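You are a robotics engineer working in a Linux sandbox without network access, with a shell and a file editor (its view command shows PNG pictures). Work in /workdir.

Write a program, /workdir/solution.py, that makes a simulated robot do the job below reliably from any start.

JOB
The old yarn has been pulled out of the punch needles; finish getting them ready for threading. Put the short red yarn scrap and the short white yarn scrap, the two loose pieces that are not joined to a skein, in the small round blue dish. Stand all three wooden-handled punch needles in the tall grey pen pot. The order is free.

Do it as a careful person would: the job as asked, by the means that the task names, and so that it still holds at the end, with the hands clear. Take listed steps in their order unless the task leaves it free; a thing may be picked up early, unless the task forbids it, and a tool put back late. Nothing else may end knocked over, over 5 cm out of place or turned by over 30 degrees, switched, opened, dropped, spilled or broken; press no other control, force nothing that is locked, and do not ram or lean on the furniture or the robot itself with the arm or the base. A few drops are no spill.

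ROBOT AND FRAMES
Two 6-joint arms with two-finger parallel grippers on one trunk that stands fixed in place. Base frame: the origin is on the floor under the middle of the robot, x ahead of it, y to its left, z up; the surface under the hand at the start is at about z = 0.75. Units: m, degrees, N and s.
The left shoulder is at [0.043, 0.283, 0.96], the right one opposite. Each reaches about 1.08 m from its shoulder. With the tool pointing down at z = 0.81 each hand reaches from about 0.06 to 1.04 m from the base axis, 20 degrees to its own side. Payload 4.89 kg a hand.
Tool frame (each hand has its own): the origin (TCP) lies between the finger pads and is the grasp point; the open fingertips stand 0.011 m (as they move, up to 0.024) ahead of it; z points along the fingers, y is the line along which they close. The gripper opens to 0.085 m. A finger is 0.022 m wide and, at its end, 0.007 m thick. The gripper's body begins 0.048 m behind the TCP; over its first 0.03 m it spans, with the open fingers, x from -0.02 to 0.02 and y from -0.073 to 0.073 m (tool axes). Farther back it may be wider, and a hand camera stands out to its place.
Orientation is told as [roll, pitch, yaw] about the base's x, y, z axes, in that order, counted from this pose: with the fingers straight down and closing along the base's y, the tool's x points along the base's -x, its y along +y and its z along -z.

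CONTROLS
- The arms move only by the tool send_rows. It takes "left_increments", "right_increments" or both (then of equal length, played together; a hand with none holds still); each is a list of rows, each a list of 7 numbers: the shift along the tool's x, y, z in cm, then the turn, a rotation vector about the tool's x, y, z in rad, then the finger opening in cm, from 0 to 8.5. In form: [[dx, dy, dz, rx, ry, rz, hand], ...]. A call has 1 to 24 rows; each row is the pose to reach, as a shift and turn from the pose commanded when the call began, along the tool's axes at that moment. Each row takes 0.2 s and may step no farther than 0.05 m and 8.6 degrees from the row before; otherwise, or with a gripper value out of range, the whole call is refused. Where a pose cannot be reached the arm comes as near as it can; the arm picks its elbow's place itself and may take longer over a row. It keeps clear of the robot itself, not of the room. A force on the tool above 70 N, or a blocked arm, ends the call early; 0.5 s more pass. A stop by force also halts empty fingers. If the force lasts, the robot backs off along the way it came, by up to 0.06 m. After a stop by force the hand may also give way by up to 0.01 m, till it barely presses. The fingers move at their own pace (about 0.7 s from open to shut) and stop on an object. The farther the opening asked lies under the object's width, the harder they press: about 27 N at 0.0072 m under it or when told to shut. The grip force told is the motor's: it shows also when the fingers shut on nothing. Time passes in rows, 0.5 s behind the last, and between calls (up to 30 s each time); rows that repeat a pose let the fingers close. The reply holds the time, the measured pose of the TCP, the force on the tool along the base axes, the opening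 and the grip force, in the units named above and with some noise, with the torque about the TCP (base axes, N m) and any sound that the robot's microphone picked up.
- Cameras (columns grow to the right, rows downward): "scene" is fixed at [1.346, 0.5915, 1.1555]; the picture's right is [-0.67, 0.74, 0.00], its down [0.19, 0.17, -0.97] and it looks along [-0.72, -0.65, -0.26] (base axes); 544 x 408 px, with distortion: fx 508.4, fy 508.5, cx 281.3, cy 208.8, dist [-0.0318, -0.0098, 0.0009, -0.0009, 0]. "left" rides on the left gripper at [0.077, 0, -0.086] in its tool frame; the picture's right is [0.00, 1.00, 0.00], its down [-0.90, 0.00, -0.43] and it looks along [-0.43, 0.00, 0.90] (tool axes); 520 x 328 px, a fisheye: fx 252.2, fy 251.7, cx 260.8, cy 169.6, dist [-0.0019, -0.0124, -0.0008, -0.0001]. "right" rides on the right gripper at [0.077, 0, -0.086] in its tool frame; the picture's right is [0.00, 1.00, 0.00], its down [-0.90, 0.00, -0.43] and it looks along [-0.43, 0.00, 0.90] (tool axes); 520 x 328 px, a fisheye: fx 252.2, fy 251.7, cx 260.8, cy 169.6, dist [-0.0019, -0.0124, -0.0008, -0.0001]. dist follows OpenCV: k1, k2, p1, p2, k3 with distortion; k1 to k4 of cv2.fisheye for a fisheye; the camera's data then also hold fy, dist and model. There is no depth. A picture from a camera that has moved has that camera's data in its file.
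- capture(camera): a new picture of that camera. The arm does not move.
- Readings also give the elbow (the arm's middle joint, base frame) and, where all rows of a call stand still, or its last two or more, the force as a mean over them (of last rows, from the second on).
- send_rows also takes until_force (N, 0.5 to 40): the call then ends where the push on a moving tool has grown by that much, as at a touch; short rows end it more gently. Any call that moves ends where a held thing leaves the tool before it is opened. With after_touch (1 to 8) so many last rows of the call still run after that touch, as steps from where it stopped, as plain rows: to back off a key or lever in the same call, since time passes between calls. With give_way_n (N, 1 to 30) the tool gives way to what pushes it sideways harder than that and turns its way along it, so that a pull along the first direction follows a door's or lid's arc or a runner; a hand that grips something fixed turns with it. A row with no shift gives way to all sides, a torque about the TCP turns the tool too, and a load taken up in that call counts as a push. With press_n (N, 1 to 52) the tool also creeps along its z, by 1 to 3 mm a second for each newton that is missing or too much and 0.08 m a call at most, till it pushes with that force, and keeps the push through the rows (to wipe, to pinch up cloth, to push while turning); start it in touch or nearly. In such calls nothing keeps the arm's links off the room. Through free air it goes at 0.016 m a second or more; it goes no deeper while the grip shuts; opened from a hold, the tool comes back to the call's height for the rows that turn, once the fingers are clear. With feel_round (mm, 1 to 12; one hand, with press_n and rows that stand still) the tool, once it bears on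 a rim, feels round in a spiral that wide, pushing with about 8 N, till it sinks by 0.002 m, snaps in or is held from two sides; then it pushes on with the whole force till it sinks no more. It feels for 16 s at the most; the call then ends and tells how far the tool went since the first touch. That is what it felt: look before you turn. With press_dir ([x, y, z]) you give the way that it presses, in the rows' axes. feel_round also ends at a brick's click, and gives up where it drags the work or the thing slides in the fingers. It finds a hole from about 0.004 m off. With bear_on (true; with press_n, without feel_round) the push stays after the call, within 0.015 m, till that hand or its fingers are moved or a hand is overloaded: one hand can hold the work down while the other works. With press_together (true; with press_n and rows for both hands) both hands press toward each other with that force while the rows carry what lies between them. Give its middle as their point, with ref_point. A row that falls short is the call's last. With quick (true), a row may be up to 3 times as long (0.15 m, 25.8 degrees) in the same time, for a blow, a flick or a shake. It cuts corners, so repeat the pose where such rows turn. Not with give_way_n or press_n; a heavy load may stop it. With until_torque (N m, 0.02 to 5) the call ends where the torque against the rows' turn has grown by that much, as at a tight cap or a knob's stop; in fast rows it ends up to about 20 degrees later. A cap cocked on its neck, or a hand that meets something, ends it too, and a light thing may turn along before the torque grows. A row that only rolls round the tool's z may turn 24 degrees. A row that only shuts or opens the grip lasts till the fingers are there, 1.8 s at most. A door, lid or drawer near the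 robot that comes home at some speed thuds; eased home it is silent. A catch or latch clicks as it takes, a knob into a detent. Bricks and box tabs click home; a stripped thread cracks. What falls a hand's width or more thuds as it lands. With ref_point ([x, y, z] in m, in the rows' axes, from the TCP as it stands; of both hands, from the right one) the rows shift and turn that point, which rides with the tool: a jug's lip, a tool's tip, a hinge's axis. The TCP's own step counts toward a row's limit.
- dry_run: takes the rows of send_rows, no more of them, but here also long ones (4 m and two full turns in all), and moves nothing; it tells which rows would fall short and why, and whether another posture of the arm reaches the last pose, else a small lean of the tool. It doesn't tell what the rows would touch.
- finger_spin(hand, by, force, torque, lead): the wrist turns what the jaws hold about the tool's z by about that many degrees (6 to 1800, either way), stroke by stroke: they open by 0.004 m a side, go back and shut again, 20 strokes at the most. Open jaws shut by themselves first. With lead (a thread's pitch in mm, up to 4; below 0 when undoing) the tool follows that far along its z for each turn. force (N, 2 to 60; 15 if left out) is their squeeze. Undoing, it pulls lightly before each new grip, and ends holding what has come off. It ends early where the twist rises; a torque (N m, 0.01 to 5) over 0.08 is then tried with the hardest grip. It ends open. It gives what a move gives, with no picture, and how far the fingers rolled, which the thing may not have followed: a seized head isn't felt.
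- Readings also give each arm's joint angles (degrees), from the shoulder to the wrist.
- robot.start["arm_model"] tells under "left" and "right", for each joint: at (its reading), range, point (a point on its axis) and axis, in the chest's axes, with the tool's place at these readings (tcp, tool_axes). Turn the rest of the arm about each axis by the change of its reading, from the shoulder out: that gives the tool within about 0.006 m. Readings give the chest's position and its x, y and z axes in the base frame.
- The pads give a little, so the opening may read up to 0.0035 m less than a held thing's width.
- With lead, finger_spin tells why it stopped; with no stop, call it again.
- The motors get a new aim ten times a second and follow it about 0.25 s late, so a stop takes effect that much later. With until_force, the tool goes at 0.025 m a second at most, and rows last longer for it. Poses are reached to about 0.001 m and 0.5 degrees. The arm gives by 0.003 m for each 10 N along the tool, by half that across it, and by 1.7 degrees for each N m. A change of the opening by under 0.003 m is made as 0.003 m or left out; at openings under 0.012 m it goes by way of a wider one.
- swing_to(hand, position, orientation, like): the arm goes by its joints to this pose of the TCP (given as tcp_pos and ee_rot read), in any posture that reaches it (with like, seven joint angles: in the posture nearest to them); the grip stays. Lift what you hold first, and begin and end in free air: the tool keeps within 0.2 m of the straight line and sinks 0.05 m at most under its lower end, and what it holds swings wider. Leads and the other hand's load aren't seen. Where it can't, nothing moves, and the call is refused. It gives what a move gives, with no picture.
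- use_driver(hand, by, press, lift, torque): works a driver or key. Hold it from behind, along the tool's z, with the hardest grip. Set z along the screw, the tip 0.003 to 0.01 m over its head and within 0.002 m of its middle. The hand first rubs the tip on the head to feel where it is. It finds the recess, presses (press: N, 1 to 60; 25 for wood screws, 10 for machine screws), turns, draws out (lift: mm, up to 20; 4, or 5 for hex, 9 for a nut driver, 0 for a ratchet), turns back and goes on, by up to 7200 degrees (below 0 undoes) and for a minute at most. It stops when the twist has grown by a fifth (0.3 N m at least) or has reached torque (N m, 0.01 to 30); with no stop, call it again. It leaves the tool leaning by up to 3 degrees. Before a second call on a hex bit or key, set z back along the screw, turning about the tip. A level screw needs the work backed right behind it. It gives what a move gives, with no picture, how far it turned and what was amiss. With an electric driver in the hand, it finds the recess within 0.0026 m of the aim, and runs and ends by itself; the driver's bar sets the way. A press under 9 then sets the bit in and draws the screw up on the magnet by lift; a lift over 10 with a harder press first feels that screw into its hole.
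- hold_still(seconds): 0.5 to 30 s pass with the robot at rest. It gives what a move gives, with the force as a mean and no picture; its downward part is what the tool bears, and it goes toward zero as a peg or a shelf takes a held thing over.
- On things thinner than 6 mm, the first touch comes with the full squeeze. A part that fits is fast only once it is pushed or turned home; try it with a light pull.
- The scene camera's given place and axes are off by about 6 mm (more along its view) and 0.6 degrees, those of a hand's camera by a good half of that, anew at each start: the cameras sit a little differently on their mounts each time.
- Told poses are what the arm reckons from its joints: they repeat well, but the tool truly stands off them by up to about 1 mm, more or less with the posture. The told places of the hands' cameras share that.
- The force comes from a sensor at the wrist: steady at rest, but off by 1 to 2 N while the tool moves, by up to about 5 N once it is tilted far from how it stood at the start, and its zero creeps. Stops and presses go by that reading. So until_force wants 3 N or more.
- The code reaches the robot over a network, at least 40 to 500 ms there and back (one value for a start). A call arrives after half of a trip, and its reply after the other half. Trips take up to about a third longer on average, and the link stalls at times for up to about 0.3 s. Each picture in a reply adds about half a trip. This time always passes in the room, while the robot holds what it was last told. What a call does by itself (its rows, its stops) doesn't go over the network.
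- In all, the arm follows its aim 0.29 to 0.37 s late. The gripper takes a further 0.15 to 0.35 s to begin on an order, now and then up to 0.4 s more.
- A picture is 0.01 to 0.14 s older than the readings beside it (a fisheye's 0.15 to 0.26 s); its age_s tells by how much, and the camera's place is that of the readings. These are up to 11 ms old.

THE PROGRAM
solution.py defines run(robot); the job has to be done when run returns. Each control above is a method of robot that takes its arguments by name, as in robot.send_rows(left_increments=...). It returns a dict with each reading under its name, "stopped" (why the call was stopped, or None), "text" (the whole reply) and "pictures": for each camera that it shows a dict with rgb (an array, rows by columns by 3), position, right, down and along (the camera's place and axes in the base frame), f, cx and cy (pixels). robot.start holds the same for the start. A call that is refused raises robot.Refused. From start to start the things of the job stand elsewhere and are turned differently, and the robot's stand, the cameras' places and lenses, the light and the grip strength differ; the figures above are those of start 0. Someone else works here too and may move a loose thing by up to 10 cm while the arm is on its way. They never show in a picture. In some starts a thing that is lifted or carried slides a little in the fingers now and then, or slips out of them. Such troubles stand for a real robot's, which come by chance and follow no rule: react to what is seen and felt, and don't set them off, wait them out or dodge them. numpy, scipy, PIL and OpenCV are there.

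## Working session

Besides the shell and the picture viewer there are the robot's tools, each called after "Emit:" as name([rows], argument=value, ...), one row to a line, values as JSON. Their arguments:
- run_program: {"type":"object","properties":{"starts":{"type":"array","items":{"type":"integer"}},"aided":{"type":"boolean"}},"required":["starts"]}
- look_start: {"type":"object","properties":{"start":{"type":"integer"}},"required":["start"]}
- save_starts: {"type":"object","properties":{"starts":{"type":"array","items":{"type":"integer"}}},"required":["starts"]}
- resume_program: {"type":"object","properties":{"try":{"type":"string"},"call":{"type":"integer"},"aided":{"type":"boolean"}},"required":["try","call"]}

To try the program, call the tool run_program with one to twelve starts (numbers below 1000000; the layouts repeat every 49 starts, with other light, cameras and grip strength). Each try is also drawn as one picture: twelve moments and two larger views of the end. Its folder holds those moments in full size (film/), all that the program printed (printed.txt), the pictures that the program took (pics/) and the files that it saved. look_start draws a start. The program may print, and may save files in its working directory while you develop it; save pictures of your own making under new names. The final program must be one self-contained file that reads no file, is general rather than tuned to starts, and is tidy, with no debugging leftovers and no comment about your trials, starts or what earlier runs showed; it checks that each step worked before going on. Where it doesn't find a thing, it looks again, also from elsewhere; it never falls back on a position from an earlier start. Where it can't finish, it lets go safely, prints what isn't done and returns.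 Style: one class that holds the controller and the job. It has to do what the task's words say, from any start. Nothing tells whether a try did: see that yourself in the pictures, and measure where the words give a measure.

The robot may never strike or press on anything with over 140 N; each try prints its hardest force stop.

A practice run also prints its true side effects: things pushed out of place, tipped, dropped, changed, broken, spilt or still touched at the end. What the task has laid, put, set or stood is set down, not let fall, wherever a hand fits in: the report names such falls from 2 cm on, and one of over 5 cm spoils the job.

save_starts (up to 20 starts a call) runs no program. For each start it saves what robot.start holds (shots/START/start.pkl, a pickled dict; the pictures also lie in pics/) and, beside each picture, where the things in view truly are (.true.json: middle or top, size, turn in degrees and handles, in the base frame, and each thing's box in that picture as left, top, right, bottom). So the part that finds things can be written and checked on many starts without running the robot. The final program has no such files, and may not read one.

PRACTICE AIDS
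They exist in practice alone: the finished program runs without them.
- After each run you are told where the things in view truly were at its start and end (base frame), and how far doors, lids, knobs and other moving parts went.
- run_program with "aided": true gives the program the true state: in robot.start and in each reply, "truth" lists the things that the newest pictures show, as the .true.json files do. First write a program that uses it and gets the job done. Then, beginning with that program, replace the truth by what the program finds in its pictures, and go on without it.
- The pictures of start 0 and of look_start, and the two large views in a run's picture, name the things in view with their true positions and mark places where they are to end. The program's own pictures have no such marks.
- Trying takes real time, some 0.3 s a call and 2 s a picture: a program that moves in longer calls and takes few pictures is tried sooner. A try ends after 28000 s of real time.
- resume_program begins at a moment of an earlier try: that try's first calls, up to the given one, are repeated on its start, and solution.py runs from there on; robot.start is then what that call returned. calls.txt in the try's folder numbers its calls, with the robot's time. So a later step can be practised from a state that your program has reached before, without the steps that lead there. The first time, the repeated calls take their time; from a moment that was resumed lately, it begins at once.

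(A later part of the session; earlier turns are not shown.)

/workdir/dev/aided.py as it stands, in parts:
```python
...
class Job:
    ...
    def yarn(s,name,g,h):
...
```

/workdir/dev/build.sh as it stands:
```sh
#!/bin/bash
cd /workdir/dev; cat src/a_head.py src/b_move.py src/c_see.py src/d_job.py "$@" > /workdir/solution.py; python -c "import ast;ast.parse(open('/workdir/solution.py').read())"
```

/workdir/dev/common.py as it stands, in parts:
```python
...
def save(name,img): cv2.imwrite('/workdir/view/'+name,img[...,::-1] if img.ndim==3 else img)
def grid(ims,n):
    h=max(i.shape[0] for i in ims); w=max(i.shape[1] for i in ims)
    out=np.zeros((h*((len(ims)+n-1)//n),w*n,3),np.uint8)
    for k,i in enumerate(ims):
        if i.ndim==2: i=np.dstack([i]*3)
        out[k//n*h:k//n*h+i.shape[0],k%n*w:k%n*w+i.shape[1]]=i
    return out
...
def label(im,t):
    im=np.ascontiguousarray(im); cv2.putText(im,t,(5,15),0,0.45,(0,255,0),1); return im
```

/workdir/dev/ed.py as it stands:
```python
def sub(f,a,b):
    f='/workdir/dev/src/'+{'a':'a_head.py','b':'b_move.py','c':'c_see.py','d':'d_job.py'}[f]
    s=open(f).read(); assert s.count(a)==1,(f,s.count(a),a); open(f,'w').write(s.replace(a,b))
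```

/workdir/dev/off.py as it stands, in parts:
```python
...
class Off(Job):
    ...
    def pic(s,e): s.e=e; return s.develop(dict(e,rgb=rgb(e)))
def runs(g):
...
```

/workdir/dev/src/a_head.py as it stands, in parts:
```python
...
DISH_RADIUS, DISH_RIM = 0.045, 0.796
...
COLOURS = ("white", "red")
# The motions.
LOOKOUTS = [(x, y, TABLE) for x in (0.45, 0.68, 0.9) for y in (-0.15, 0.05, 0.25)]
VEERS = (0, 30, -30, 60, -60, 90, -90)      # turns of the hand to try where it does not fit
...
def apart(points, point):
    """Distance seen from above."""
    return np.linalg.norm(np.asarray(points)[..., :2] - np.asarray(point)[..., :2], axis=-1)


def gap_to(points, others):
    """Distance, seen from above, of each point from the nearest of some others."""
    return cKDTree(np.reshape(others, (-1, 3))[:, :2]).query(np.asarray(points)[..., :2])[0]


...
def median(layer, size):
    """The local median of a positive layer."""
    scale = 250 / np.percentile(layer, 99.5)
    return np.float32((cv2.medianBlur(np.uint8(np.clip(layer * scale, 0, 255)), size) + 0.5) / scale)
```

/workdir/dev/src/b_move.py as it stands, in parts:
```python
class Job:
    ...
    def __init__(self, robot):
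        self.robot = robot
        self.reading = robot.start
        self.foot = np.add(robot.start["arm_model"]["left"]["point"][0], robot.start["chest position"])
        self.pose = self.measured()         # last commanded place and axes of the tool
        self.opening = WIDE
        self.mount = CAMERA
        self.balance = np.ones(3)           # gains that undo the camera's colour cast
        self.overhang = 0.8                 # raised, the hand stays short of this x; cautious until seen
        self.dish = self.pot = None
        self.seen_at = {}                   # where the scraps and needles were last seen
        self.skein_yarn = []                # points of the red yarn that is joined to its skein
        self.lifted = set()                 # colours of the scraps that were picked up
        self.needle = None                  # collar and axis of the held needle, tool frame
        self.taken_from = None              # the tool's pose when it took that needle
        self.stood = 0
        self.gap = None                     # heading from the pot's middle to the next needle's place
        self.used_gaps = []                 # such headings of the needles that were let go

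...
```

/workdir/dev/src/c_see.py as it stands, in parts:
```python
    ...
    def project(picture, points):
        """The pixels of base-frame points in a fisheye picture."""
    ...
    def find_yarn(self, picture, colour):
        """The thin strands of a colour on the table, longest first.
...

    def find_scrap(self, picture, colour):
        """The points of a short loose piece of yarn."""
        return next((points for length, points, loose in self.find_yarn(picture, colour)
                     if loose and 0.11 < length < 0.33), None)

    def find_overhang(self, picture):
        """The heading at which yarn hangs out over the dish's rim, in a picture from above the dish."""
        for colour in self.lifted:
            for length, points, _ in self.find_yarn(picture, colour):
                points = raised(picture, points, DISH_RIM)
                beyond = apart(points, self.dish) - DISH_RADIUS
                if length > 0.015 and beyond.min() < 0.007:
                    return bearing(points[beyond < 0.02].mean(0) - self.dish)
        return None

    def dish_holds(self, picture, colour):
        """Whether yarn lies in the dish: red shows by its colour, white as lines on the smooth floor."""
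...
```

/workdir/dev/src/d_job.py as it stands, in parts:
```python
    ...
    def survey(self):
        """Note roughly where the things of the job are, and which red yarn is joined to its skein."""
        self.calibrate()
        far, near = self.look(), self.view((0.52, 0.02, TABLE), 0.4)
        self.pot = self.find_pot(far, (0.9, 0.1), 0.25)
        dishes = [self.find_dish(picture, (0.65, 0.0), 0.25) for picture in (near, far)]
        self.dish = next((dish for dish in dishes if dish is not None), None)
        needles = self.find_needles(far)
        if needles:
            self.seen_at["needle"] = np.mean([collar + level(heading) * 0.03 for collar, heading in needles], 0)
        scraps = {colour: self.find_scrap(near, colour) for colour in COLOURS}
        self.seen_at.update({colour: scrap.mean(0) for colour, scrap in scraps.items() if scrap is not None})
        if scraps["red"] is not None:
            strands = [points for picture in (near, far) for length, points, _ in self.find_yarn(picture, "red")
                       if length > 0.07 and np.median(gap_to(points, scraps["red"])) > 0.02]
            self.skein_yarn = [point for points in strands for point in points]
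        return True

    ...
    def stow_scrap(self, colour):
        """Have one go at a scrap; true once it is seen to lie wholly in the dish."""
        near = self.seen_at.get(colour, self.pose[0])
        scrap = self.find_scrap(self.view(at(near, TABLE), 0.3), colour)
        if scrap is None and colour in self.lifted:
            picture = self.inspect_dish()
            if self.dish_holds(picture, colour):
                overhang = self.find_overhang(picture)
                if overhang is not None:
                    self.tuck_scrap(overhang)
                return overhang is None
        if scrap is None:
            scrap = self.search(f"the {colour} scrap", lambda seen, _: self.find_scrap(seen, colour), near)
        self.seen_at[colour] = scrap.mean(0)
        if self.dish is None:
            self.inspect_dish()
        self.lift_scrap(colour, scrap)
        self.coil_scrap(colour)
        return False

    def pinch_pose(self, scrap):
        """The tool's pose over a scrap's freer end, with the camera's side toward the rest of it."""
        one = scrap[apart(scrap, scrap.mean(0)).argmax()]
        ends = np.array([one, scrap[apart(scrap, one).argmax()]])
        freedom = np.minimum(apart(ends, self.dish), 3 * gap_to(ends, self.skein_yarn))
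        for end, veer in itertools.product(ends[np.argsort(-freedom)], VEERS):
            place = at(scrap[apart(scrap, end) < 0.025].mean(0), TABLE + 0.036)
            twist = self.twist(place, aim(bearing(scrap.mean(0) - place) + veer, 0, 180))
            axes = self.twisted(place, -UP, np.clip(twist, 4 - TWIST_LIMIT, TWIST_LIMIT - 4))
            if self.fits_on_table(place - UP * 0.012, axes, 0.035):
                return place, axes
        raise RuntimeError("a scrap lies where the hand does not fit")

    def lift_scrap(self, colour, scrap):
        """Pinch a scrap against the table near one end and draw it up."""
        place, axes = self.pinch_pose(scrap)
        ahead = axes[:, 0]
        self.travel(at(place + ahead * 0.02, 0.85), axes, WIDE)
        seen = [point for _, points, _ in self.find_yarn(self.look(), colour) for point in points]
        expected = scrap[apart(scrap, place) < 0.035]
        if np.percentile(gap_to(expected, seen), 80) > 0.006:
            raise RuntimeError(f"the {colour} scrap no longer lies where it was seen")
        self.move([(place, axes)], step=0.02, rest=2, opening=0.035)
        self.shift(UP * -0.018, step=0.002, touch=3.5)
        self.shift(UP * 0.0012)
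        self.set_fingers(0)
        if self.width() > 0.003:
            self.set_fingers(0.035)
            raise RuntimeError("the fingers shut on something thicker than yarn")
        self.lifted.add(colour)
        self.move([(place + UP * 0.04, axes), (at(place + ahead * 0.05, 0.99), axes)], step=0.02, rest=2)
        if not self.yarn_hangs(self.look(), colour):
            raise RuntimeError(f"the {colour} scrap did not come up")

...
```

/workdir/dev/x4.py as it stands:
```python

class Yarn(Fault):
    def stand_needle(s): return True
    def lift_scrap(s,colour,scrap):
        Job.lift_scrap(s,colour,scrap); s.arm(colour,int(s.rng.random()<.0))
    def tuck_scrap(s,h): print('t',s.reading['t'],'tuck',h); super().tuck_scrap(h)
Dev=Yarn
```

Emit:
run_program(starts=[403,408,409,410,411,412,413,414], aided=true)

```text
start 403: the program ran to its end; ended at 217 s after 106 calls; force stops 0; side effects: none; picture: runs/022_start403/film.png
truly, at the start (base frame, m): white yarn scrap middle [0.492, -0.051, 0.753]; dish for yarn ends middle [0.713, -0.047, 0.773], turned 46.0 degrees; red yarn scrap middle [0.502, 0.066, 0.753]; punch needle middle [0.901, -0.067, 0.764], turned 171.0 degrees; pen pot middle [1.034, 0.083, 0.799], turned 135.0 degrees; punch needle middle [0.899, -0.036, 0.764], turned 168.0 degrees; punch needle middle [0.892, -0.001, 0.764], turned 170.0 degrees; yarn skein middle [0.664, 0.35, 0.79], turned 90.0 degrees; yarn skein middle [0.789, 0.38, 0.79], turned 90.0 degrees; red yarn middle [0.695, 0.161, 0.753]; embroidery frame middle [0.895, -0.38, 0.787], turned 90.0 degrees
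truly, at the end (base frame, m): white yarn scrap middle [0.718, -0.052, 0.762]; dish for yarn ends middle [0.713, -0.047, 0.773], turned 46.0 degrees; red yarn scrap middle [0.69, 0.021, 0.754]; punch needle middle [0.901, -0.067, 0.764], turned 171.0 degrees; pen pot middle [1.034, 0.083, 0.799], turned 135.0 degrees; punch needle middle [0.899, -0.036, 0.764], turned 168.0 degrees; punch needle middle [0.892, -0.001, 0.764], turned 170.0 degrees; yarn skein middle [0.664, 0.35, 0.79], turned 90.0 degrees; red yarn middle [0.695, 0.161, 0.753]
truly, parts that move: phone holder's jaw slides from 0 (shut) to 20 (open) mm: -0 at the start, -0 to -0 on the way, -0 at the end
t 48.6 DROP white 7 9 [ 0.6439 -0.0468  0.99  ]
Trying again: left the tool
t 56.5 tuck -168.24294274506119
t 90.8 tuck 148.4178552092915
t 148.8 DROP red 7 10 [ 0.6273 -0.0124  0.99  ]
Trying again: left the tool
Trying again: the red scrap no longer lies where it was seen
Trying again: the red scrap no longer lies where it was seen
Trying again: the red scrap no longer lies where it was seen
Trying again: the red scrap no longer lies where it was seen
Trying again: the red scrap no longer lies where it was seen
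Trying again: the red scrap no longer lies where it was seen
Trying again: the red scrap no longer lies where it was seen
Trying again: the red scrap no longer lies where it was seen
Trying again: the red scrap no longer lies where it was seen
Not done: the red scrap is not in the dish

start 408: the program ran to its end; ended at 182 s after 72 calls; force stops 0; side effects: none; picture: runs/022_start408/film.png
truly, at the start (base frame, m): white yarn scrap middle [0.442, -0.051, 0.753]; dish for yarn ends middle [0.679, -0.001, 0.773], turned -32.0 degrees; red yarn scrap middle [0.452, 0.066, 0.753]; punch needle middle [0.851, -0.067, 0.764], turned 171.0 degrees; pen pot middle [0.819, 0.122, 0.799], turned -61.0 degrees; punch needle middle [0.849, -0.036, 0.764], turned 168.0 degrees; punch needle middle [0.842, -0.001, 0.764], turned 170.0 degrees; red yarn middle [0.645, 0.161, 0.753]; yarn skein middle [0.614, 0.35, 0.79], turned 90.0 degrees; yarn skein middle [0.739, 0.38, 0.79], turned 90.0 degrees
truly, at the end (base frame, m): white yarn scrap middle [0.69, -0.008, 0.771]; dish for yarn ends middle [0.679, -0.001, 0.773], turned -31.0 degrees; red yarn scrap middle [0.58, 0.017, 0.755]; punch needle middle [0.851, -0.067, 0.764], turned 171.0 degrees; pen pot middle [0.819, 0.122, 0.799], turned -61.0 degrees; punch needle middle [0.849, -0.036, 0.764], turned 168.0 degrees; punch needle middle [0.842, -0.001, 0.764], turned 170.0 degrees; yarn skein middle [0.614, 0.35, 0.79], turned 90.0 degrees; red yarn middle [0.645, 0.161, 0.753]; yarn skein middle [0.739, 0.38, 0.79], turned 90.0 degrees
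truly, parts that move: phone holder's jaw slides from 0 (shut) to 20 (open) mm: -0 at the start, -0 to -0 on the way, -0 at the end
t 54.1 DROP white 10 10 [ 0.6405 -0.0051  0.9894]
Trying again: left the tool
t 63.1 tuck 103.75855076703111
t 123.9 DROP red 7 10 [0.5896 0.0195 0.99  ]
Trying again: left the tool
Giving up: the red scrap is not to be seen
Not done: the red scrap is not in the dish

start 409: the program ran to its end; ended at 192 s after 80 calls; force stops 0; side effects: none; picture: runs/022_start409/film.png
truly, at the start (base frame, m): white yarn scrap middle [0.442, -0.051, 0.753]; dish for yarn ends middle [0.603, -0.04, 0.773], turned -80.0 degrees; red yarn scrap middle [0.452, 0.066, 0.753]; punch needle middle [0.851, -0.067, 0.764], turned 171.0 degrees; pen pot middle [0.898, 0.106, 0.799], turned -164.0 degrees; punch needle middle [0.849, -0.036, 0.764], turned 168.0 degrees; punch needle middle [0.842, -0.001, 0.764], turned 170.0 degrees; yarn skein middle [0.614, 0.35, 0.79], turned 90.0 degrees; red yarn middle [0.645, 0.161, 0.753]; yarn skein middle [0.739, 0.38, 0.79], turned 90.0 degrees
truly, at the end (base frame, m): white yarn scrap middle [0.603, -0.039, 0.763]; dish for yarn ends middle [0.603, -0.04, 0.773], turned -80.0 degrees; red yarn scrap middle [0.612, -0.044, 0.776]; punch needle middle [0.851, -0.067, 0.764], turned 171.0 degrees; pen pot middle [0.898, 0.106, 0.799], turned -164.0 degrees; punch needle middle [0.849, -0.036, 0.764], turned 168.0 degrees; punch needle middle [0.842, -0.001, 0.764], turned 170.0 degrees; yarn skein middle [0.614, 0.35, 0.79], turned 90.0 degrees; red yarn middle [0.645, 0.161, 0.753]; yarn skein middle [0.739, 0.38, 0.79], turned 90.0 degrees
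truly, parts that move: phone holder's jaw slides from 0 (shut) to 20 (open) mm: -0 at the start, -0 to -0 on the way, -0 at the end
t 47.1 DROP white 7 7 [ 0.5617 -0.0391  0.99  ]
Trying again: left the tool
t 54.4 tuck 179.600908216756
t 88.0 tuck -161.33550157131992
t 148.1 DROP red 7 8 [ 0.5642 -0.0294  0.99  ]
Trying again: left the tool
t 155.3 tuck 157.67894928804725
Done: scraps in the dish, needles in the pen pot.

start 410: the program ran to its end; ended at 179 s after 77 calls; force stops 0; side effects: none; picture: runs/022_start410/film.png
truly, at the start (base frame, m): white yarn scrap middle [0.392, -0.101, 0.753]; dish for yarn ends middle [0.608, -0.098, 0.773], turned 75.0 degrees; red yarn scrap middle [0.402, 0.016, 0.753]; punch needle middle [0.801, -0.117, 0.764], turned 171.0 degrees; pen pot middle [0.851, 0.059, 0.799], turned 140.0 degrees; punch needle middle [0.799, -0.086, 0.764], turned 168.0 degrees; punch needle middle [0.792, -0.051, 0.764], turned 170.0 degrees; yarn skein middle [0.564, 0.3, 0.79], turned 90.0 degrees; red yarn middle [0.595, 0.111, 0.753]; yarn skein middle [0.689, 0.33, 0.79], turned 90.0 degrees; phone holder's jaw middle [0.969, 0.151, 1.034], slid to -0.0 (shut 0.0, open 0.02); black yarn middle [0.812, 0.196, 0.754]
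truly, at the end (base frame, m): white yarn scrap middle [0.605, -0.098, 0.763]; dish for yarn ends middle [0.608, -0.098, 0.773], turned 75.0 degrees; red yarn scrap middle [0.601, -0.11, 0.776]; punch needle middle [0.801, -0.117, 0.764], turned 171.0 degrees; pen pot middle [0.851, 0.059, 0.799], turned 140.0 degrees; punch needle middle [0.799, -0.086, 0.764], turned 168.0 degrees; punch needle middle [0.792, -0.051, 0.764], turned 170.0 degrees; yarn skein middle [0.564, 0.3, 0.79], turned 90.0 degrees; red yarn middle [0.595, 0.111, 0.753]; yarn skein middle [0.689, 0.33, 0.79], turned 90.0 degrees; embroidery frame middle [0.795, -0.43, 0.787], turned 90.0 degrees
truly, parts that move: phone holder's jaw slides from 0 (shut) to 20 (open) mm: -0 at the start, -0 to -0 on the way, -0 at the end
t 52.7 DROP white 5 9 [ 0.4833 -0.1009  0.99  ]
Trying again: left the tool
t 138.2 DROP red 9 10 [ 0.569  -0.0915  0.99  ]
Trying again: left the tool
t 146.7 tuck 70.63749945632087
Done: scraps in the dish, needles in the pen pot.

start 411: the program ran to its end; ended at 195 s after 94 calls; force stops 0; side effects: none; picture: runs/022_start411/film.png
truly, at the start (base frame, m): white yarn scrap middle [0.492, -0.101, 0.753]; dish for yarn ends middle [0.704, -0.041, 0.773], turned -100.0 degrees; red yarn scrap middle [0.502, 0.016, 0.753]; punch needle middle [0.901, -0.117, 0.764], turned 171.0 degrees; pen pot middle [1.04, 0.098, 0.799], turned 168.0 degrees; punch needle middle [0.899, -0.086, 0.764], turned 168.0 degrees; punch needle middle [0.892, -0.051, 0.764], turned 170.0 degrees; yarn skein middle [0.664, 0.3, 0.79], turned 90.0 degrees; red yarn middle [0.695, 0.111, 0.753]; yarn skein middle [0.789, 0.33, 0.79], turned 90.0 degrees
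truly, at the end (base frame, m): white yarn scrap middle [0.702, -0.042, 0.762]; dish for yarn ends middle [0.704, -0.041, 0.773], turned -100.0 degrees; red yarn scrap middle [0.697, -0.033, 0.765]; punch needle middle [0.901, -0.117, 0.764], turned 171.0 degrees; pen pot middle [1.04, 0.098, 0.799], turned 168.0 degrees; punch needle middle [0.899, -0.086, 0.764], turned 168.0 degrees; punch needle middle [0.892, -0.051, 0.764], turned 170.0 degrees; yarn skein middle [0.664, 0.3, 0.79], turned 90.0 degrees; red yarn middle [0.695, 0.111, 0.753]; yarn skein middle [0.789, 0.33, 0.79], turned 90.0 degrees
truly, parts that move: phone holder's jaw slides from 0 (shut) to 20 (open) mm: -0 at the start, -0 to -0 on the way, -0 at the end
t 45.5 DROP white 6 9 [ 0.6098 -0.0585  0.99  ]
Trying again: left the tool
t 136.3 DROP red 5 9 [ 0.589  -0.0115  0.99  ]
Trying again: left the tool
Done: scraps in the dish, needles in the pen pot.

start 412: the program ran to its end; ended at 190 s after 86 calls; force stops 0; side effects: none; picture: runs/022_start412/film.png
truly, at the start (base frame, m): white yarn scrap middle [0.442, -0.051, 0.753]; dish for yarn ends middle [0.672, -0.045, 0.773], turned -17.0 degrees; red yarn scrap middle [0.452, 0.066, 0.753]; punch needle middle [0.851, -0.067, 0.764], turned 171.0 degrees; pen pot middle [0.873, 0.15, 0.799], turned -16.0 degrees; punch needle middle [0.849, -0.036, 0.764], turned 168.0 degrees; punch needle middle [0.842, -0.001, 0.764], turned 170.0 degrees; embroidery frame middle [0.845, -0.379, 0.787], turned 90.0 degrees; yarn skein middle [0.614, 0.35, 0.79], turned 90.0 degrees; red yarn middle [0.645, 0.161, 0.753]
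truly, at the end (base frame, m): white yarn scrap middle [0.669, -0.051, 0.764]; dish for yarn ends middle [0.672, -0.046, 0.773], turned -17.0 degrees; red yarn scrap middle [0.671, -0.053, 0.762]; punch needle middle [0.851, -0.067, 0.764], turned 171.0 degrees; pen pot middle [0.873, 0.15, 0.799], turned -16.0 degrees; punch needle middle [0.849, -0.036, 0.764], turned 168.0 degrees; punch needle middle [0.842, -0.001, 0.764], turned 170.0 degrees; yarn skein middle [0.614, 0.35, 0.79], turned 90.0 degrees; red yarn middle [0.645, 0.161, 0.753]; yarn skein middle [0.739, 0.38, 0.79], turned 90.0 degrees
truly, parts that move: phone holder's jaw slides from 0 (shut) to 20 (open) mm: -0 at the start, -0 to -0 on the way, -0 at the end
t 46.0 DROP white 5 9 [ 0.5421 -0.0472  0.99  ]
Trying again: left the tool
t 120.9 DROP red 6 10 [0.56   0.0047 0.9894]
Trying again: left the tool
Done: scraps in the dish, needles in the pen pot.

start 413: the program ran to its end; ended at 190 s after 81 calls; force stops 0; side effects: none; picture: runs/022_start413/film.png
truly, at the start (base frame, m): white yarn scrap middle [0.492, -0.101, 0.753]; dish for yarn ends middle [0.7, -0.023, 0.773], turned -88.0 degrees; red yarn scrap middle [0.502, 0.016, 0.753]; punch needle middle [0.901, -0.117, 0.764], turned 171.0 degrees; pen pot middle [0.931, 0.091, 0.799], turned -71.0 degrees; punch needle middle [0.899, -0.086, 0.764], turned 168.0 degrees; punch needle middle [0.892, -0.051, 0.764], turned 170.0 degrees; yarn skein middle [0.664, 0.3, 0.79], turned 90.0 degrees; red yarn middle [0.695, 0.111, 0.753]
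truly, at the end (base frame, m): white yarn scrap middle [0.698, -0.022, 0.763]; dish for yarn ends middle [0.7, -0.023, 0.773], turned -88.0 degrees; red yarn scrap middle [0.694, -0.025, 0.767]; punch needle middle [0.901, -0.117, 0.764], turned 171.0 degrees; pen pot middle [0.931, 0.091, 0.799], turned -71.0 degrees; punch needle middle [0.899, -0.086, 0.764], turned 168.0 degrees; punch needle middle [0.892, -0.051, 0.764], turned 170.0 degrees; yarn skein middle [0.664, 0.3, 0.79], turned 90.0 degrees; red yarn middle [0.695, 0.111, 0.753]; yarn skein middle [0.789, 0.33, 0.79], turned 90.0 degrees
truly, parts that move: phone holder's jaw slides from 0 (shut) to 20 (open) mm: -0 at the start, -0 to -0 on the way, -0 at the end
t 49.1 DROP white 8 9 [ 0.6617 -0.0262  0.99  ]
Trying again: left the tool
t 57.3 tuck -165.6425101409643
t 118.3 DROP red 4 8 [0.575  0.0016 0.99  ]
Trying again: left the tool
Done: scraps in the dish, needles in the pen pot.

start 414: the program ran to its end; ended at 667 s after 250 calls; force stops 0; side effects: none; picture: runs/022_start414/film.png
truly, at the start (base frame, m): white yarn scrap middle [0.442, -0.001, 0.753]; dish for yarn ends middle [0.609, 0.051, 0.773], turned -57.0 degrees; red yarn scrap middle [0.452, 0.116, 0.753]; punch needle middle [0.851, -0.017, 0.764], turned 171.0 degrees; pen pot middle [0.947, 0.162, 0.799], turned -69.0 degrees; punch needle middle [0.849, 0.014, 0.764], turned 168.0 degrees; punch needle middle [0.842, 0.049, 0.764], turned 170.0 degrees; embroidery frame middle [0.845, -0.33, 0.787], turned 90.0 degrees; yarn skein middle [0.614, 0.4, 0.79], turned 90.0 degrees; red yarn middle [0.645, 0.211, 0.753]
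truly, at the end (base frame, m): white yarn scrap middle [0.609, 0.051, 0.762]; dish for yarn ends middle [0.609, 0.051, 0.773], turned -57.0 degrees; red yarn scrap middle [0.639, 0.08, 0.777]; punch needle middle [0.851, -0.017, 0.764], turned 171.0 degrees; pen pot middle [0.947, 0.162, 0.799], turned -69.0 degrees; punch needle middle [0.849, 0.014, 0.764], turned 168.0 degrees; punch needle middle [0.842, 0.049, 0.764], turned 170.0 degrees; red yarn middle [0.645, 0.211, 0.753]; yarn skein middle [0.614, 0.4, 0.79], turned 90.0 degrees
truly, parts that move: phone holder's jaw slides from 0 (shut) to 20 (open) mm: -0 at the start, -0 to -0 on the way, -0 at the end
t 49.9 DROP white 8 8 [0.5679 0.0481 0.9909]
Trying again: left the tool
Trying again: the red scrap no longer lies where it was seen
Trying again: the red scrap no longer lies where it was seen
Trying again: the red scrap no longer lies where it was seen
Trying again: the red scrap no longer lies where it was seen
Trying again: the red scrap no longer lies where it was seen
Trying again: the red scrap no longer lies where it was seen
Trying again: the red scrap no longer lies where it was seen
Trying again: the red scrap no longer lies where it was seen
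Trying again: the red scrap no longer lies where it was seen
Trying again: the red scrap no longer lies where it was seen
Not done: the red scrap is not in the dish
```

```bash
cd /workdir/dev; cat >> off.py <<'E'
def skein(j,es):
    j.pot=None; sc=j.find_scrap(j.pic(es[3]),'red'); st=[]
    if sc is not None:
        for e in es[2:4]: st+=[p for L,p,_ in j.find_yarn(j.pic(e),'red') if L>.07 and np.median(gap_to(p,sc))>.02]
    j.skein_yarn=[q for p in st for q in p]
def yarnpic(j,e,col,name):
    p=j.pic(e); im=p['rgb'].copy(); j.pot=e['pot']
    for u,v in j.project(p,np.reshape(j.skein_yarn,(-1,3))[::25]): cv2.circle(im,(int(u),int(v)),1,(0,0,255),1)
    Y=j.find_yarn(p,col)
    for L,pts,_ in Y:
        for u,v in j.project(p,pts[::9]): cv2.circle(im,(int(u),int(v)),0,(0,255,0),1)
    return label(im,name+' %.0f '%e['t']+e['tag'][:11]+str([(round(L,2),bool(l)) for L,_,l in Y]))
E
cat > t28.py <<'E'
from off import *
ims=[]
for g,ts in(('022_start414',(60,80,100)),('022_start403',(160,166,170)),('022_start408',(135,140)),('010_start106',(15,76)),('012_start155',(15,70))):
    for r,j,es in runs(g):
        skein(j,es); print(r,[(round(e['t']),e['tag'][:9]) for e in es[:26]])
        for t in ts:
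            e=es[3] if t==15 else [e for e in es if e['t']>t][0]; ims.append(yarnpic(j,e,'red',r[9:]))
save('a.png',grid(ims,3))
E
python t28.py
```

```text
022_start414 [(12, 'calibrate'), (15, 'calibrate'), (15, 'survey'), (20, 'survey'), (26, 'stow_scra'), (29, 'lift_scra'), (41, 'lift_scra'), (54, 'stow_scra'), (66, 'lift_scra'), (78, 'lift_scra'), (82, 'coil_scra'), (100, 'stow_scra'), (103, 'inspect_d'), (107, 'stow_scra'), (110, 'search/st'), (113, 'search/st'), (117, 'search/st'), (121, 'search/st'), (127, 'search/st'), (131, 'search/st'), (135, 'search/st'), (139, 'search/st'), (144, 'search/st'), (159, 'lift_scra'), (173, 'stow_scra'), (176, 'search/st')]
022_start403 [(13, 'calibrate'), (17, 'calibrate'), (17, 'survey'), (20, 'survey'), (27, 'stow_scra'), (30, 'lift_scra'), (41, 'lift_scra'), (53, 'stow_scra'), (56, 'inspect_d'), (87, 'stow_scra'), (91, 'inspect_d'), (119, 'stow_scra'), (123, 'inspect_d'), (127, 'stow_scra'), (130, 'lift_scra'), (141, 'lift_scra'), (153, 'stow_scra'), (157, 'inspect_d'), (161, 'search/st'), (164, 'search/st'), (167, 'lift_scra'), (170, 'stow_scra'), (173, 'lift_scra'), (176, 'stow_scra'), (178, 'lift_scra'), (181, 'stow_scra')]
022_start408 [(12, 'calibrate'), (16, 'calibrate'), (16, 'survey'), (21, 'survey'), (28, 'stow_scra'), (31, 'lift_scra'), (45, 'lift_scra'), (59, 'stow_scra'), (63, 'inspect_d'), (89, 'stow_scra'), (94, 'inspect_d'), (98, 'stow_scra'), (102, 'lift_scra'), (115, 'lift_scra'), (128, 'stow_scra'), (132, 'inspect_d'), (137, 'search/st'), (141, 'search/st'), (146, 'search/st'), (151, 'search/st'), (155, 'search/st'), (160, 'search/st'), (165, 'search/st'), (170, 'search/st'), (175, 'search/st')]
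010_start106 [(15, 'survey'), (18, 'survey'), (28, 'stow_scra'), (38, 'lift_scra'), (51, 'lift_scra'), (56, 'coil_scra'), (73, 'stow_scra'), (77, 'inspect_d'), (81, 'stow_scra'), (85, 'lift_scra'), (98, 'lift_scra'), (102, 'coil_scra'), (123, 'stow_scra'), (127, 'inspect_d'), (132, 'inspect_p'), (136, 'stand_nee'), (142, 'confirm_n'), (158, 'insert_ne'), (163, 'insert_ne'), (174, 'insert_ne'), (188, 'inspect_p'), (192, 'stand_nee'), (196, 'confirm_n'), (213, 'insert_ne'), (217, 'insert_ne'), (228, 'insert_ne')]
012_start155 [(14, 'survey'), (17, 'survey'), (26, 'stow_scra'), (30, 'lift_scra'), (42, 'lift_scra'), (46, 'coil_scra'), (67, 'stow_scra'), (71, 'inspect_d'), (75, 'stow_scra'), (78, 'lift_scra'), (91, 'lift_scra'), (95, 'coil_scra'), (115, 'stow_scra'), (119, 'inspect_d'), (124, 'inspect_p'), (128, 'stand_nee'), (133, 'confirm_n'), (149, 'insert_ne'), (153, 'insert_ne'), (164, 'insert_ne'), (177, 'inspect_p'), (180, 'stand_nee'), (185, 'confirm_n'), (201, 'insert_ne'), (205, 'insert_ne'), (216, 'insert_ne')]
```

View /workdir/view/a.png

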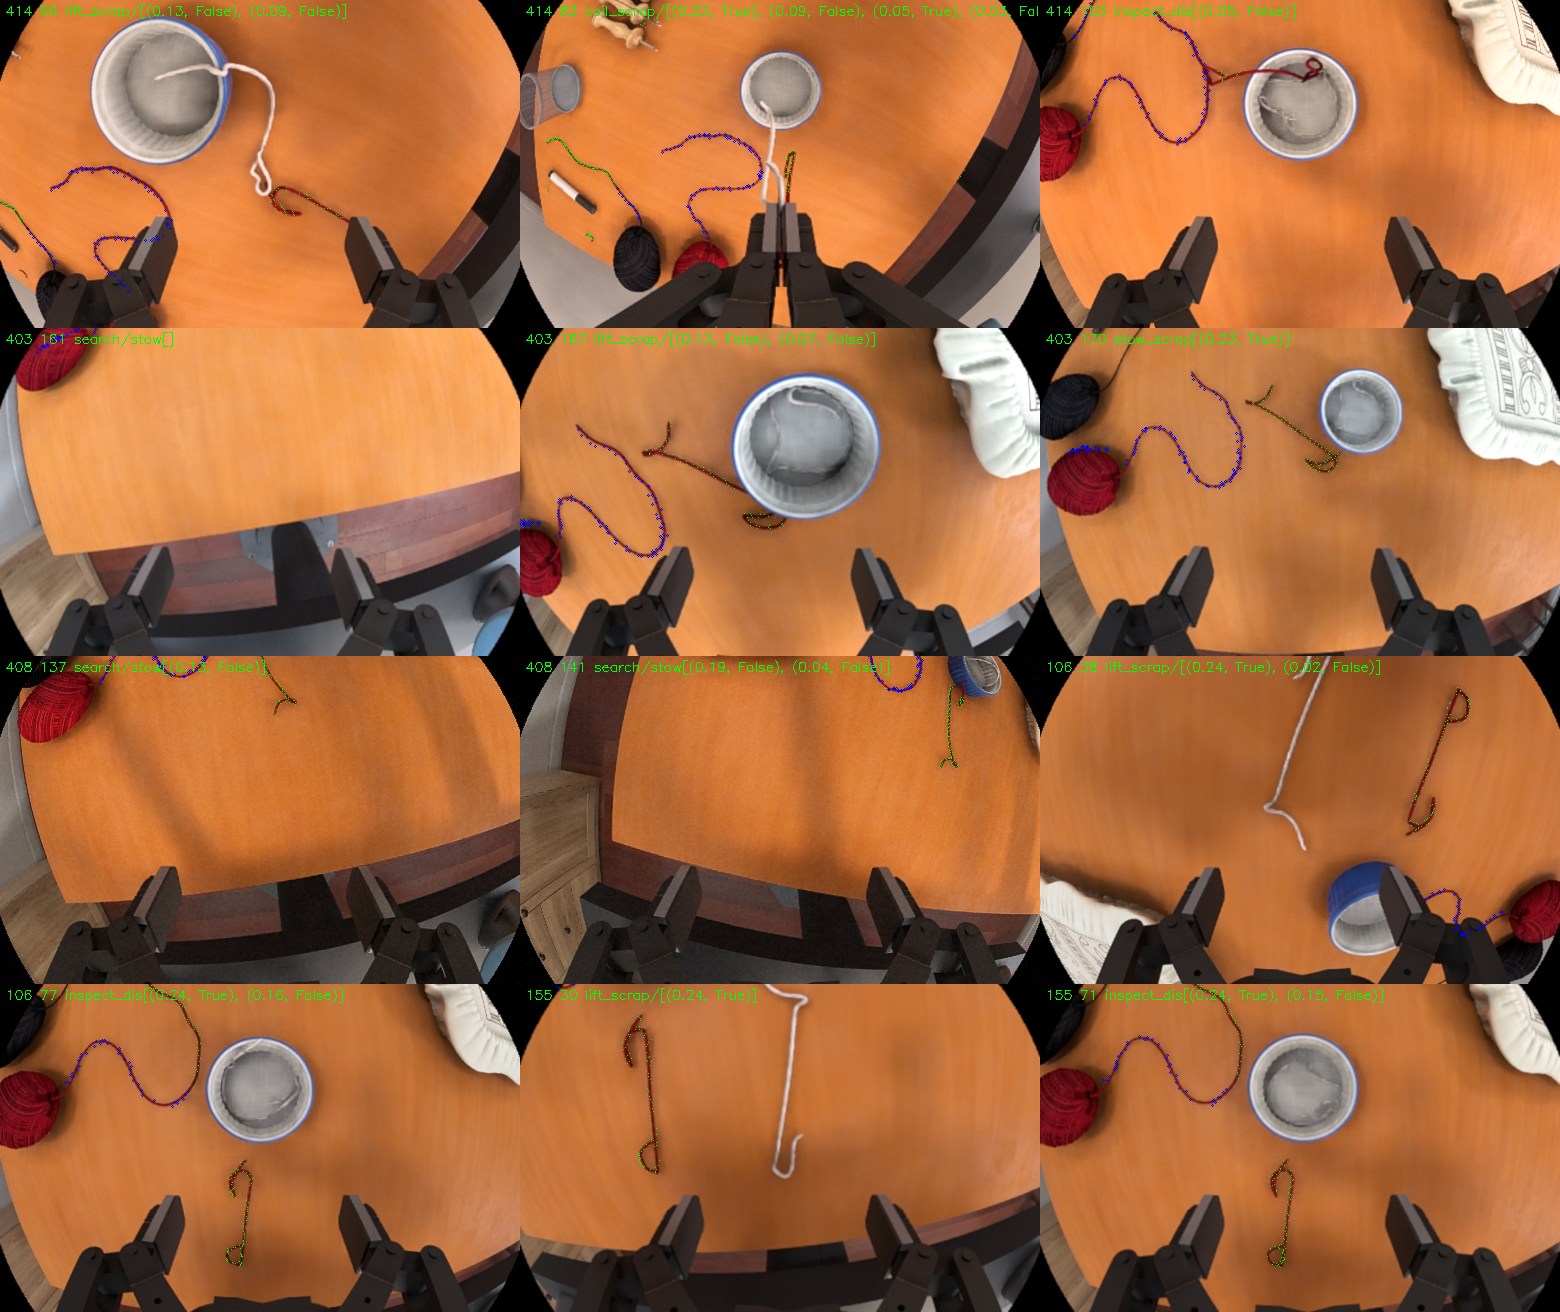

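```bash
cd /workdir/dev; python - <<'E'
from ed import *
sub('a','for x in (0.45, 0.68, 0.9)','for x in (0.45, 0.6, 0.75, 0.9)')
sub('b','''self.lifted = set()                 # colours of the scraps that were picked up''','''self.lifted_yarn = False''')
sub('d','if scrap is None and colour in self.lifted:','if scrap is None and self.lifted_yarn:')
sub('d','self.lifted.add(colour)','self.lifted_yarn = True')
sub('c','''        for colour in self.lifted:
''','''        for colour in [colour for colour in COLOURS if self.dish_holds(picture, colour)]:
''')
sub('d','np.minimum(apart(ends, self.dish), 3 * gap_to','np.minimum(apart(ends, self.dish) - DISH_RADIUS, 3 * gap_to')
sub('c','''    def find_scrap(self, picture, colour):
        """The points of a short loose piece of yarn."""
        return next((points for length, points, loose in self.find_yarn(picture, colour)
                     if loose and 0.11 < length < 0.33), None)''','''    def find_scrap(self, picture, colour, span=0.2):
        """The points of a short loose piece of yarn that lies well under the camera."""
        return next((points for length, points, loose in self.find_yarn(picture, colour)
                     if loose and 0.11 < length < 0.33 and apart(points.mean(0), picture["position"]) < span), None)''')
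sub('d','self.find_scrap(near, colour) for','self.find_scrap(near, colour, 0.3) for')
E
cat > t29.py <<'E'
from off import *
for g in('022_start414','022_start408','020_start401','017_start119'):
    for r,j,es in runs(g):
        skein(j,es); out=set()
        for e in [e for e in es if e['tag'].startswith('search')][:27]:
            p=j.pic(e); j.pot=e['pot']
            for c in COLOURS:
                s=j.find_scrap(p,c,1)
                if s is not None: out.add((c,*np.round(s.mean(0)[:2],2).tolist(),round(float(apart(s.mean(0),p['position'])),2)))
        print(r,sorted(out))
E
python t29.py
```

```text
022_start414 [('red', 0.87, 0.29, 0.43)]
022_start408 []
020_start401 [('red', 0.5, 0.12, 0.09), ('red', 0.5, 0.12, 0.14), ('red', 0.5, 0.12, 0.19)]
017_start119 []
```

```bash
cd /workdir/dev; ./build.sh wrap.py x3.py x4.py; sed -i '/def stand_needle(s): return True/d' /workdir/solution.py
```

```text
(no output)
```

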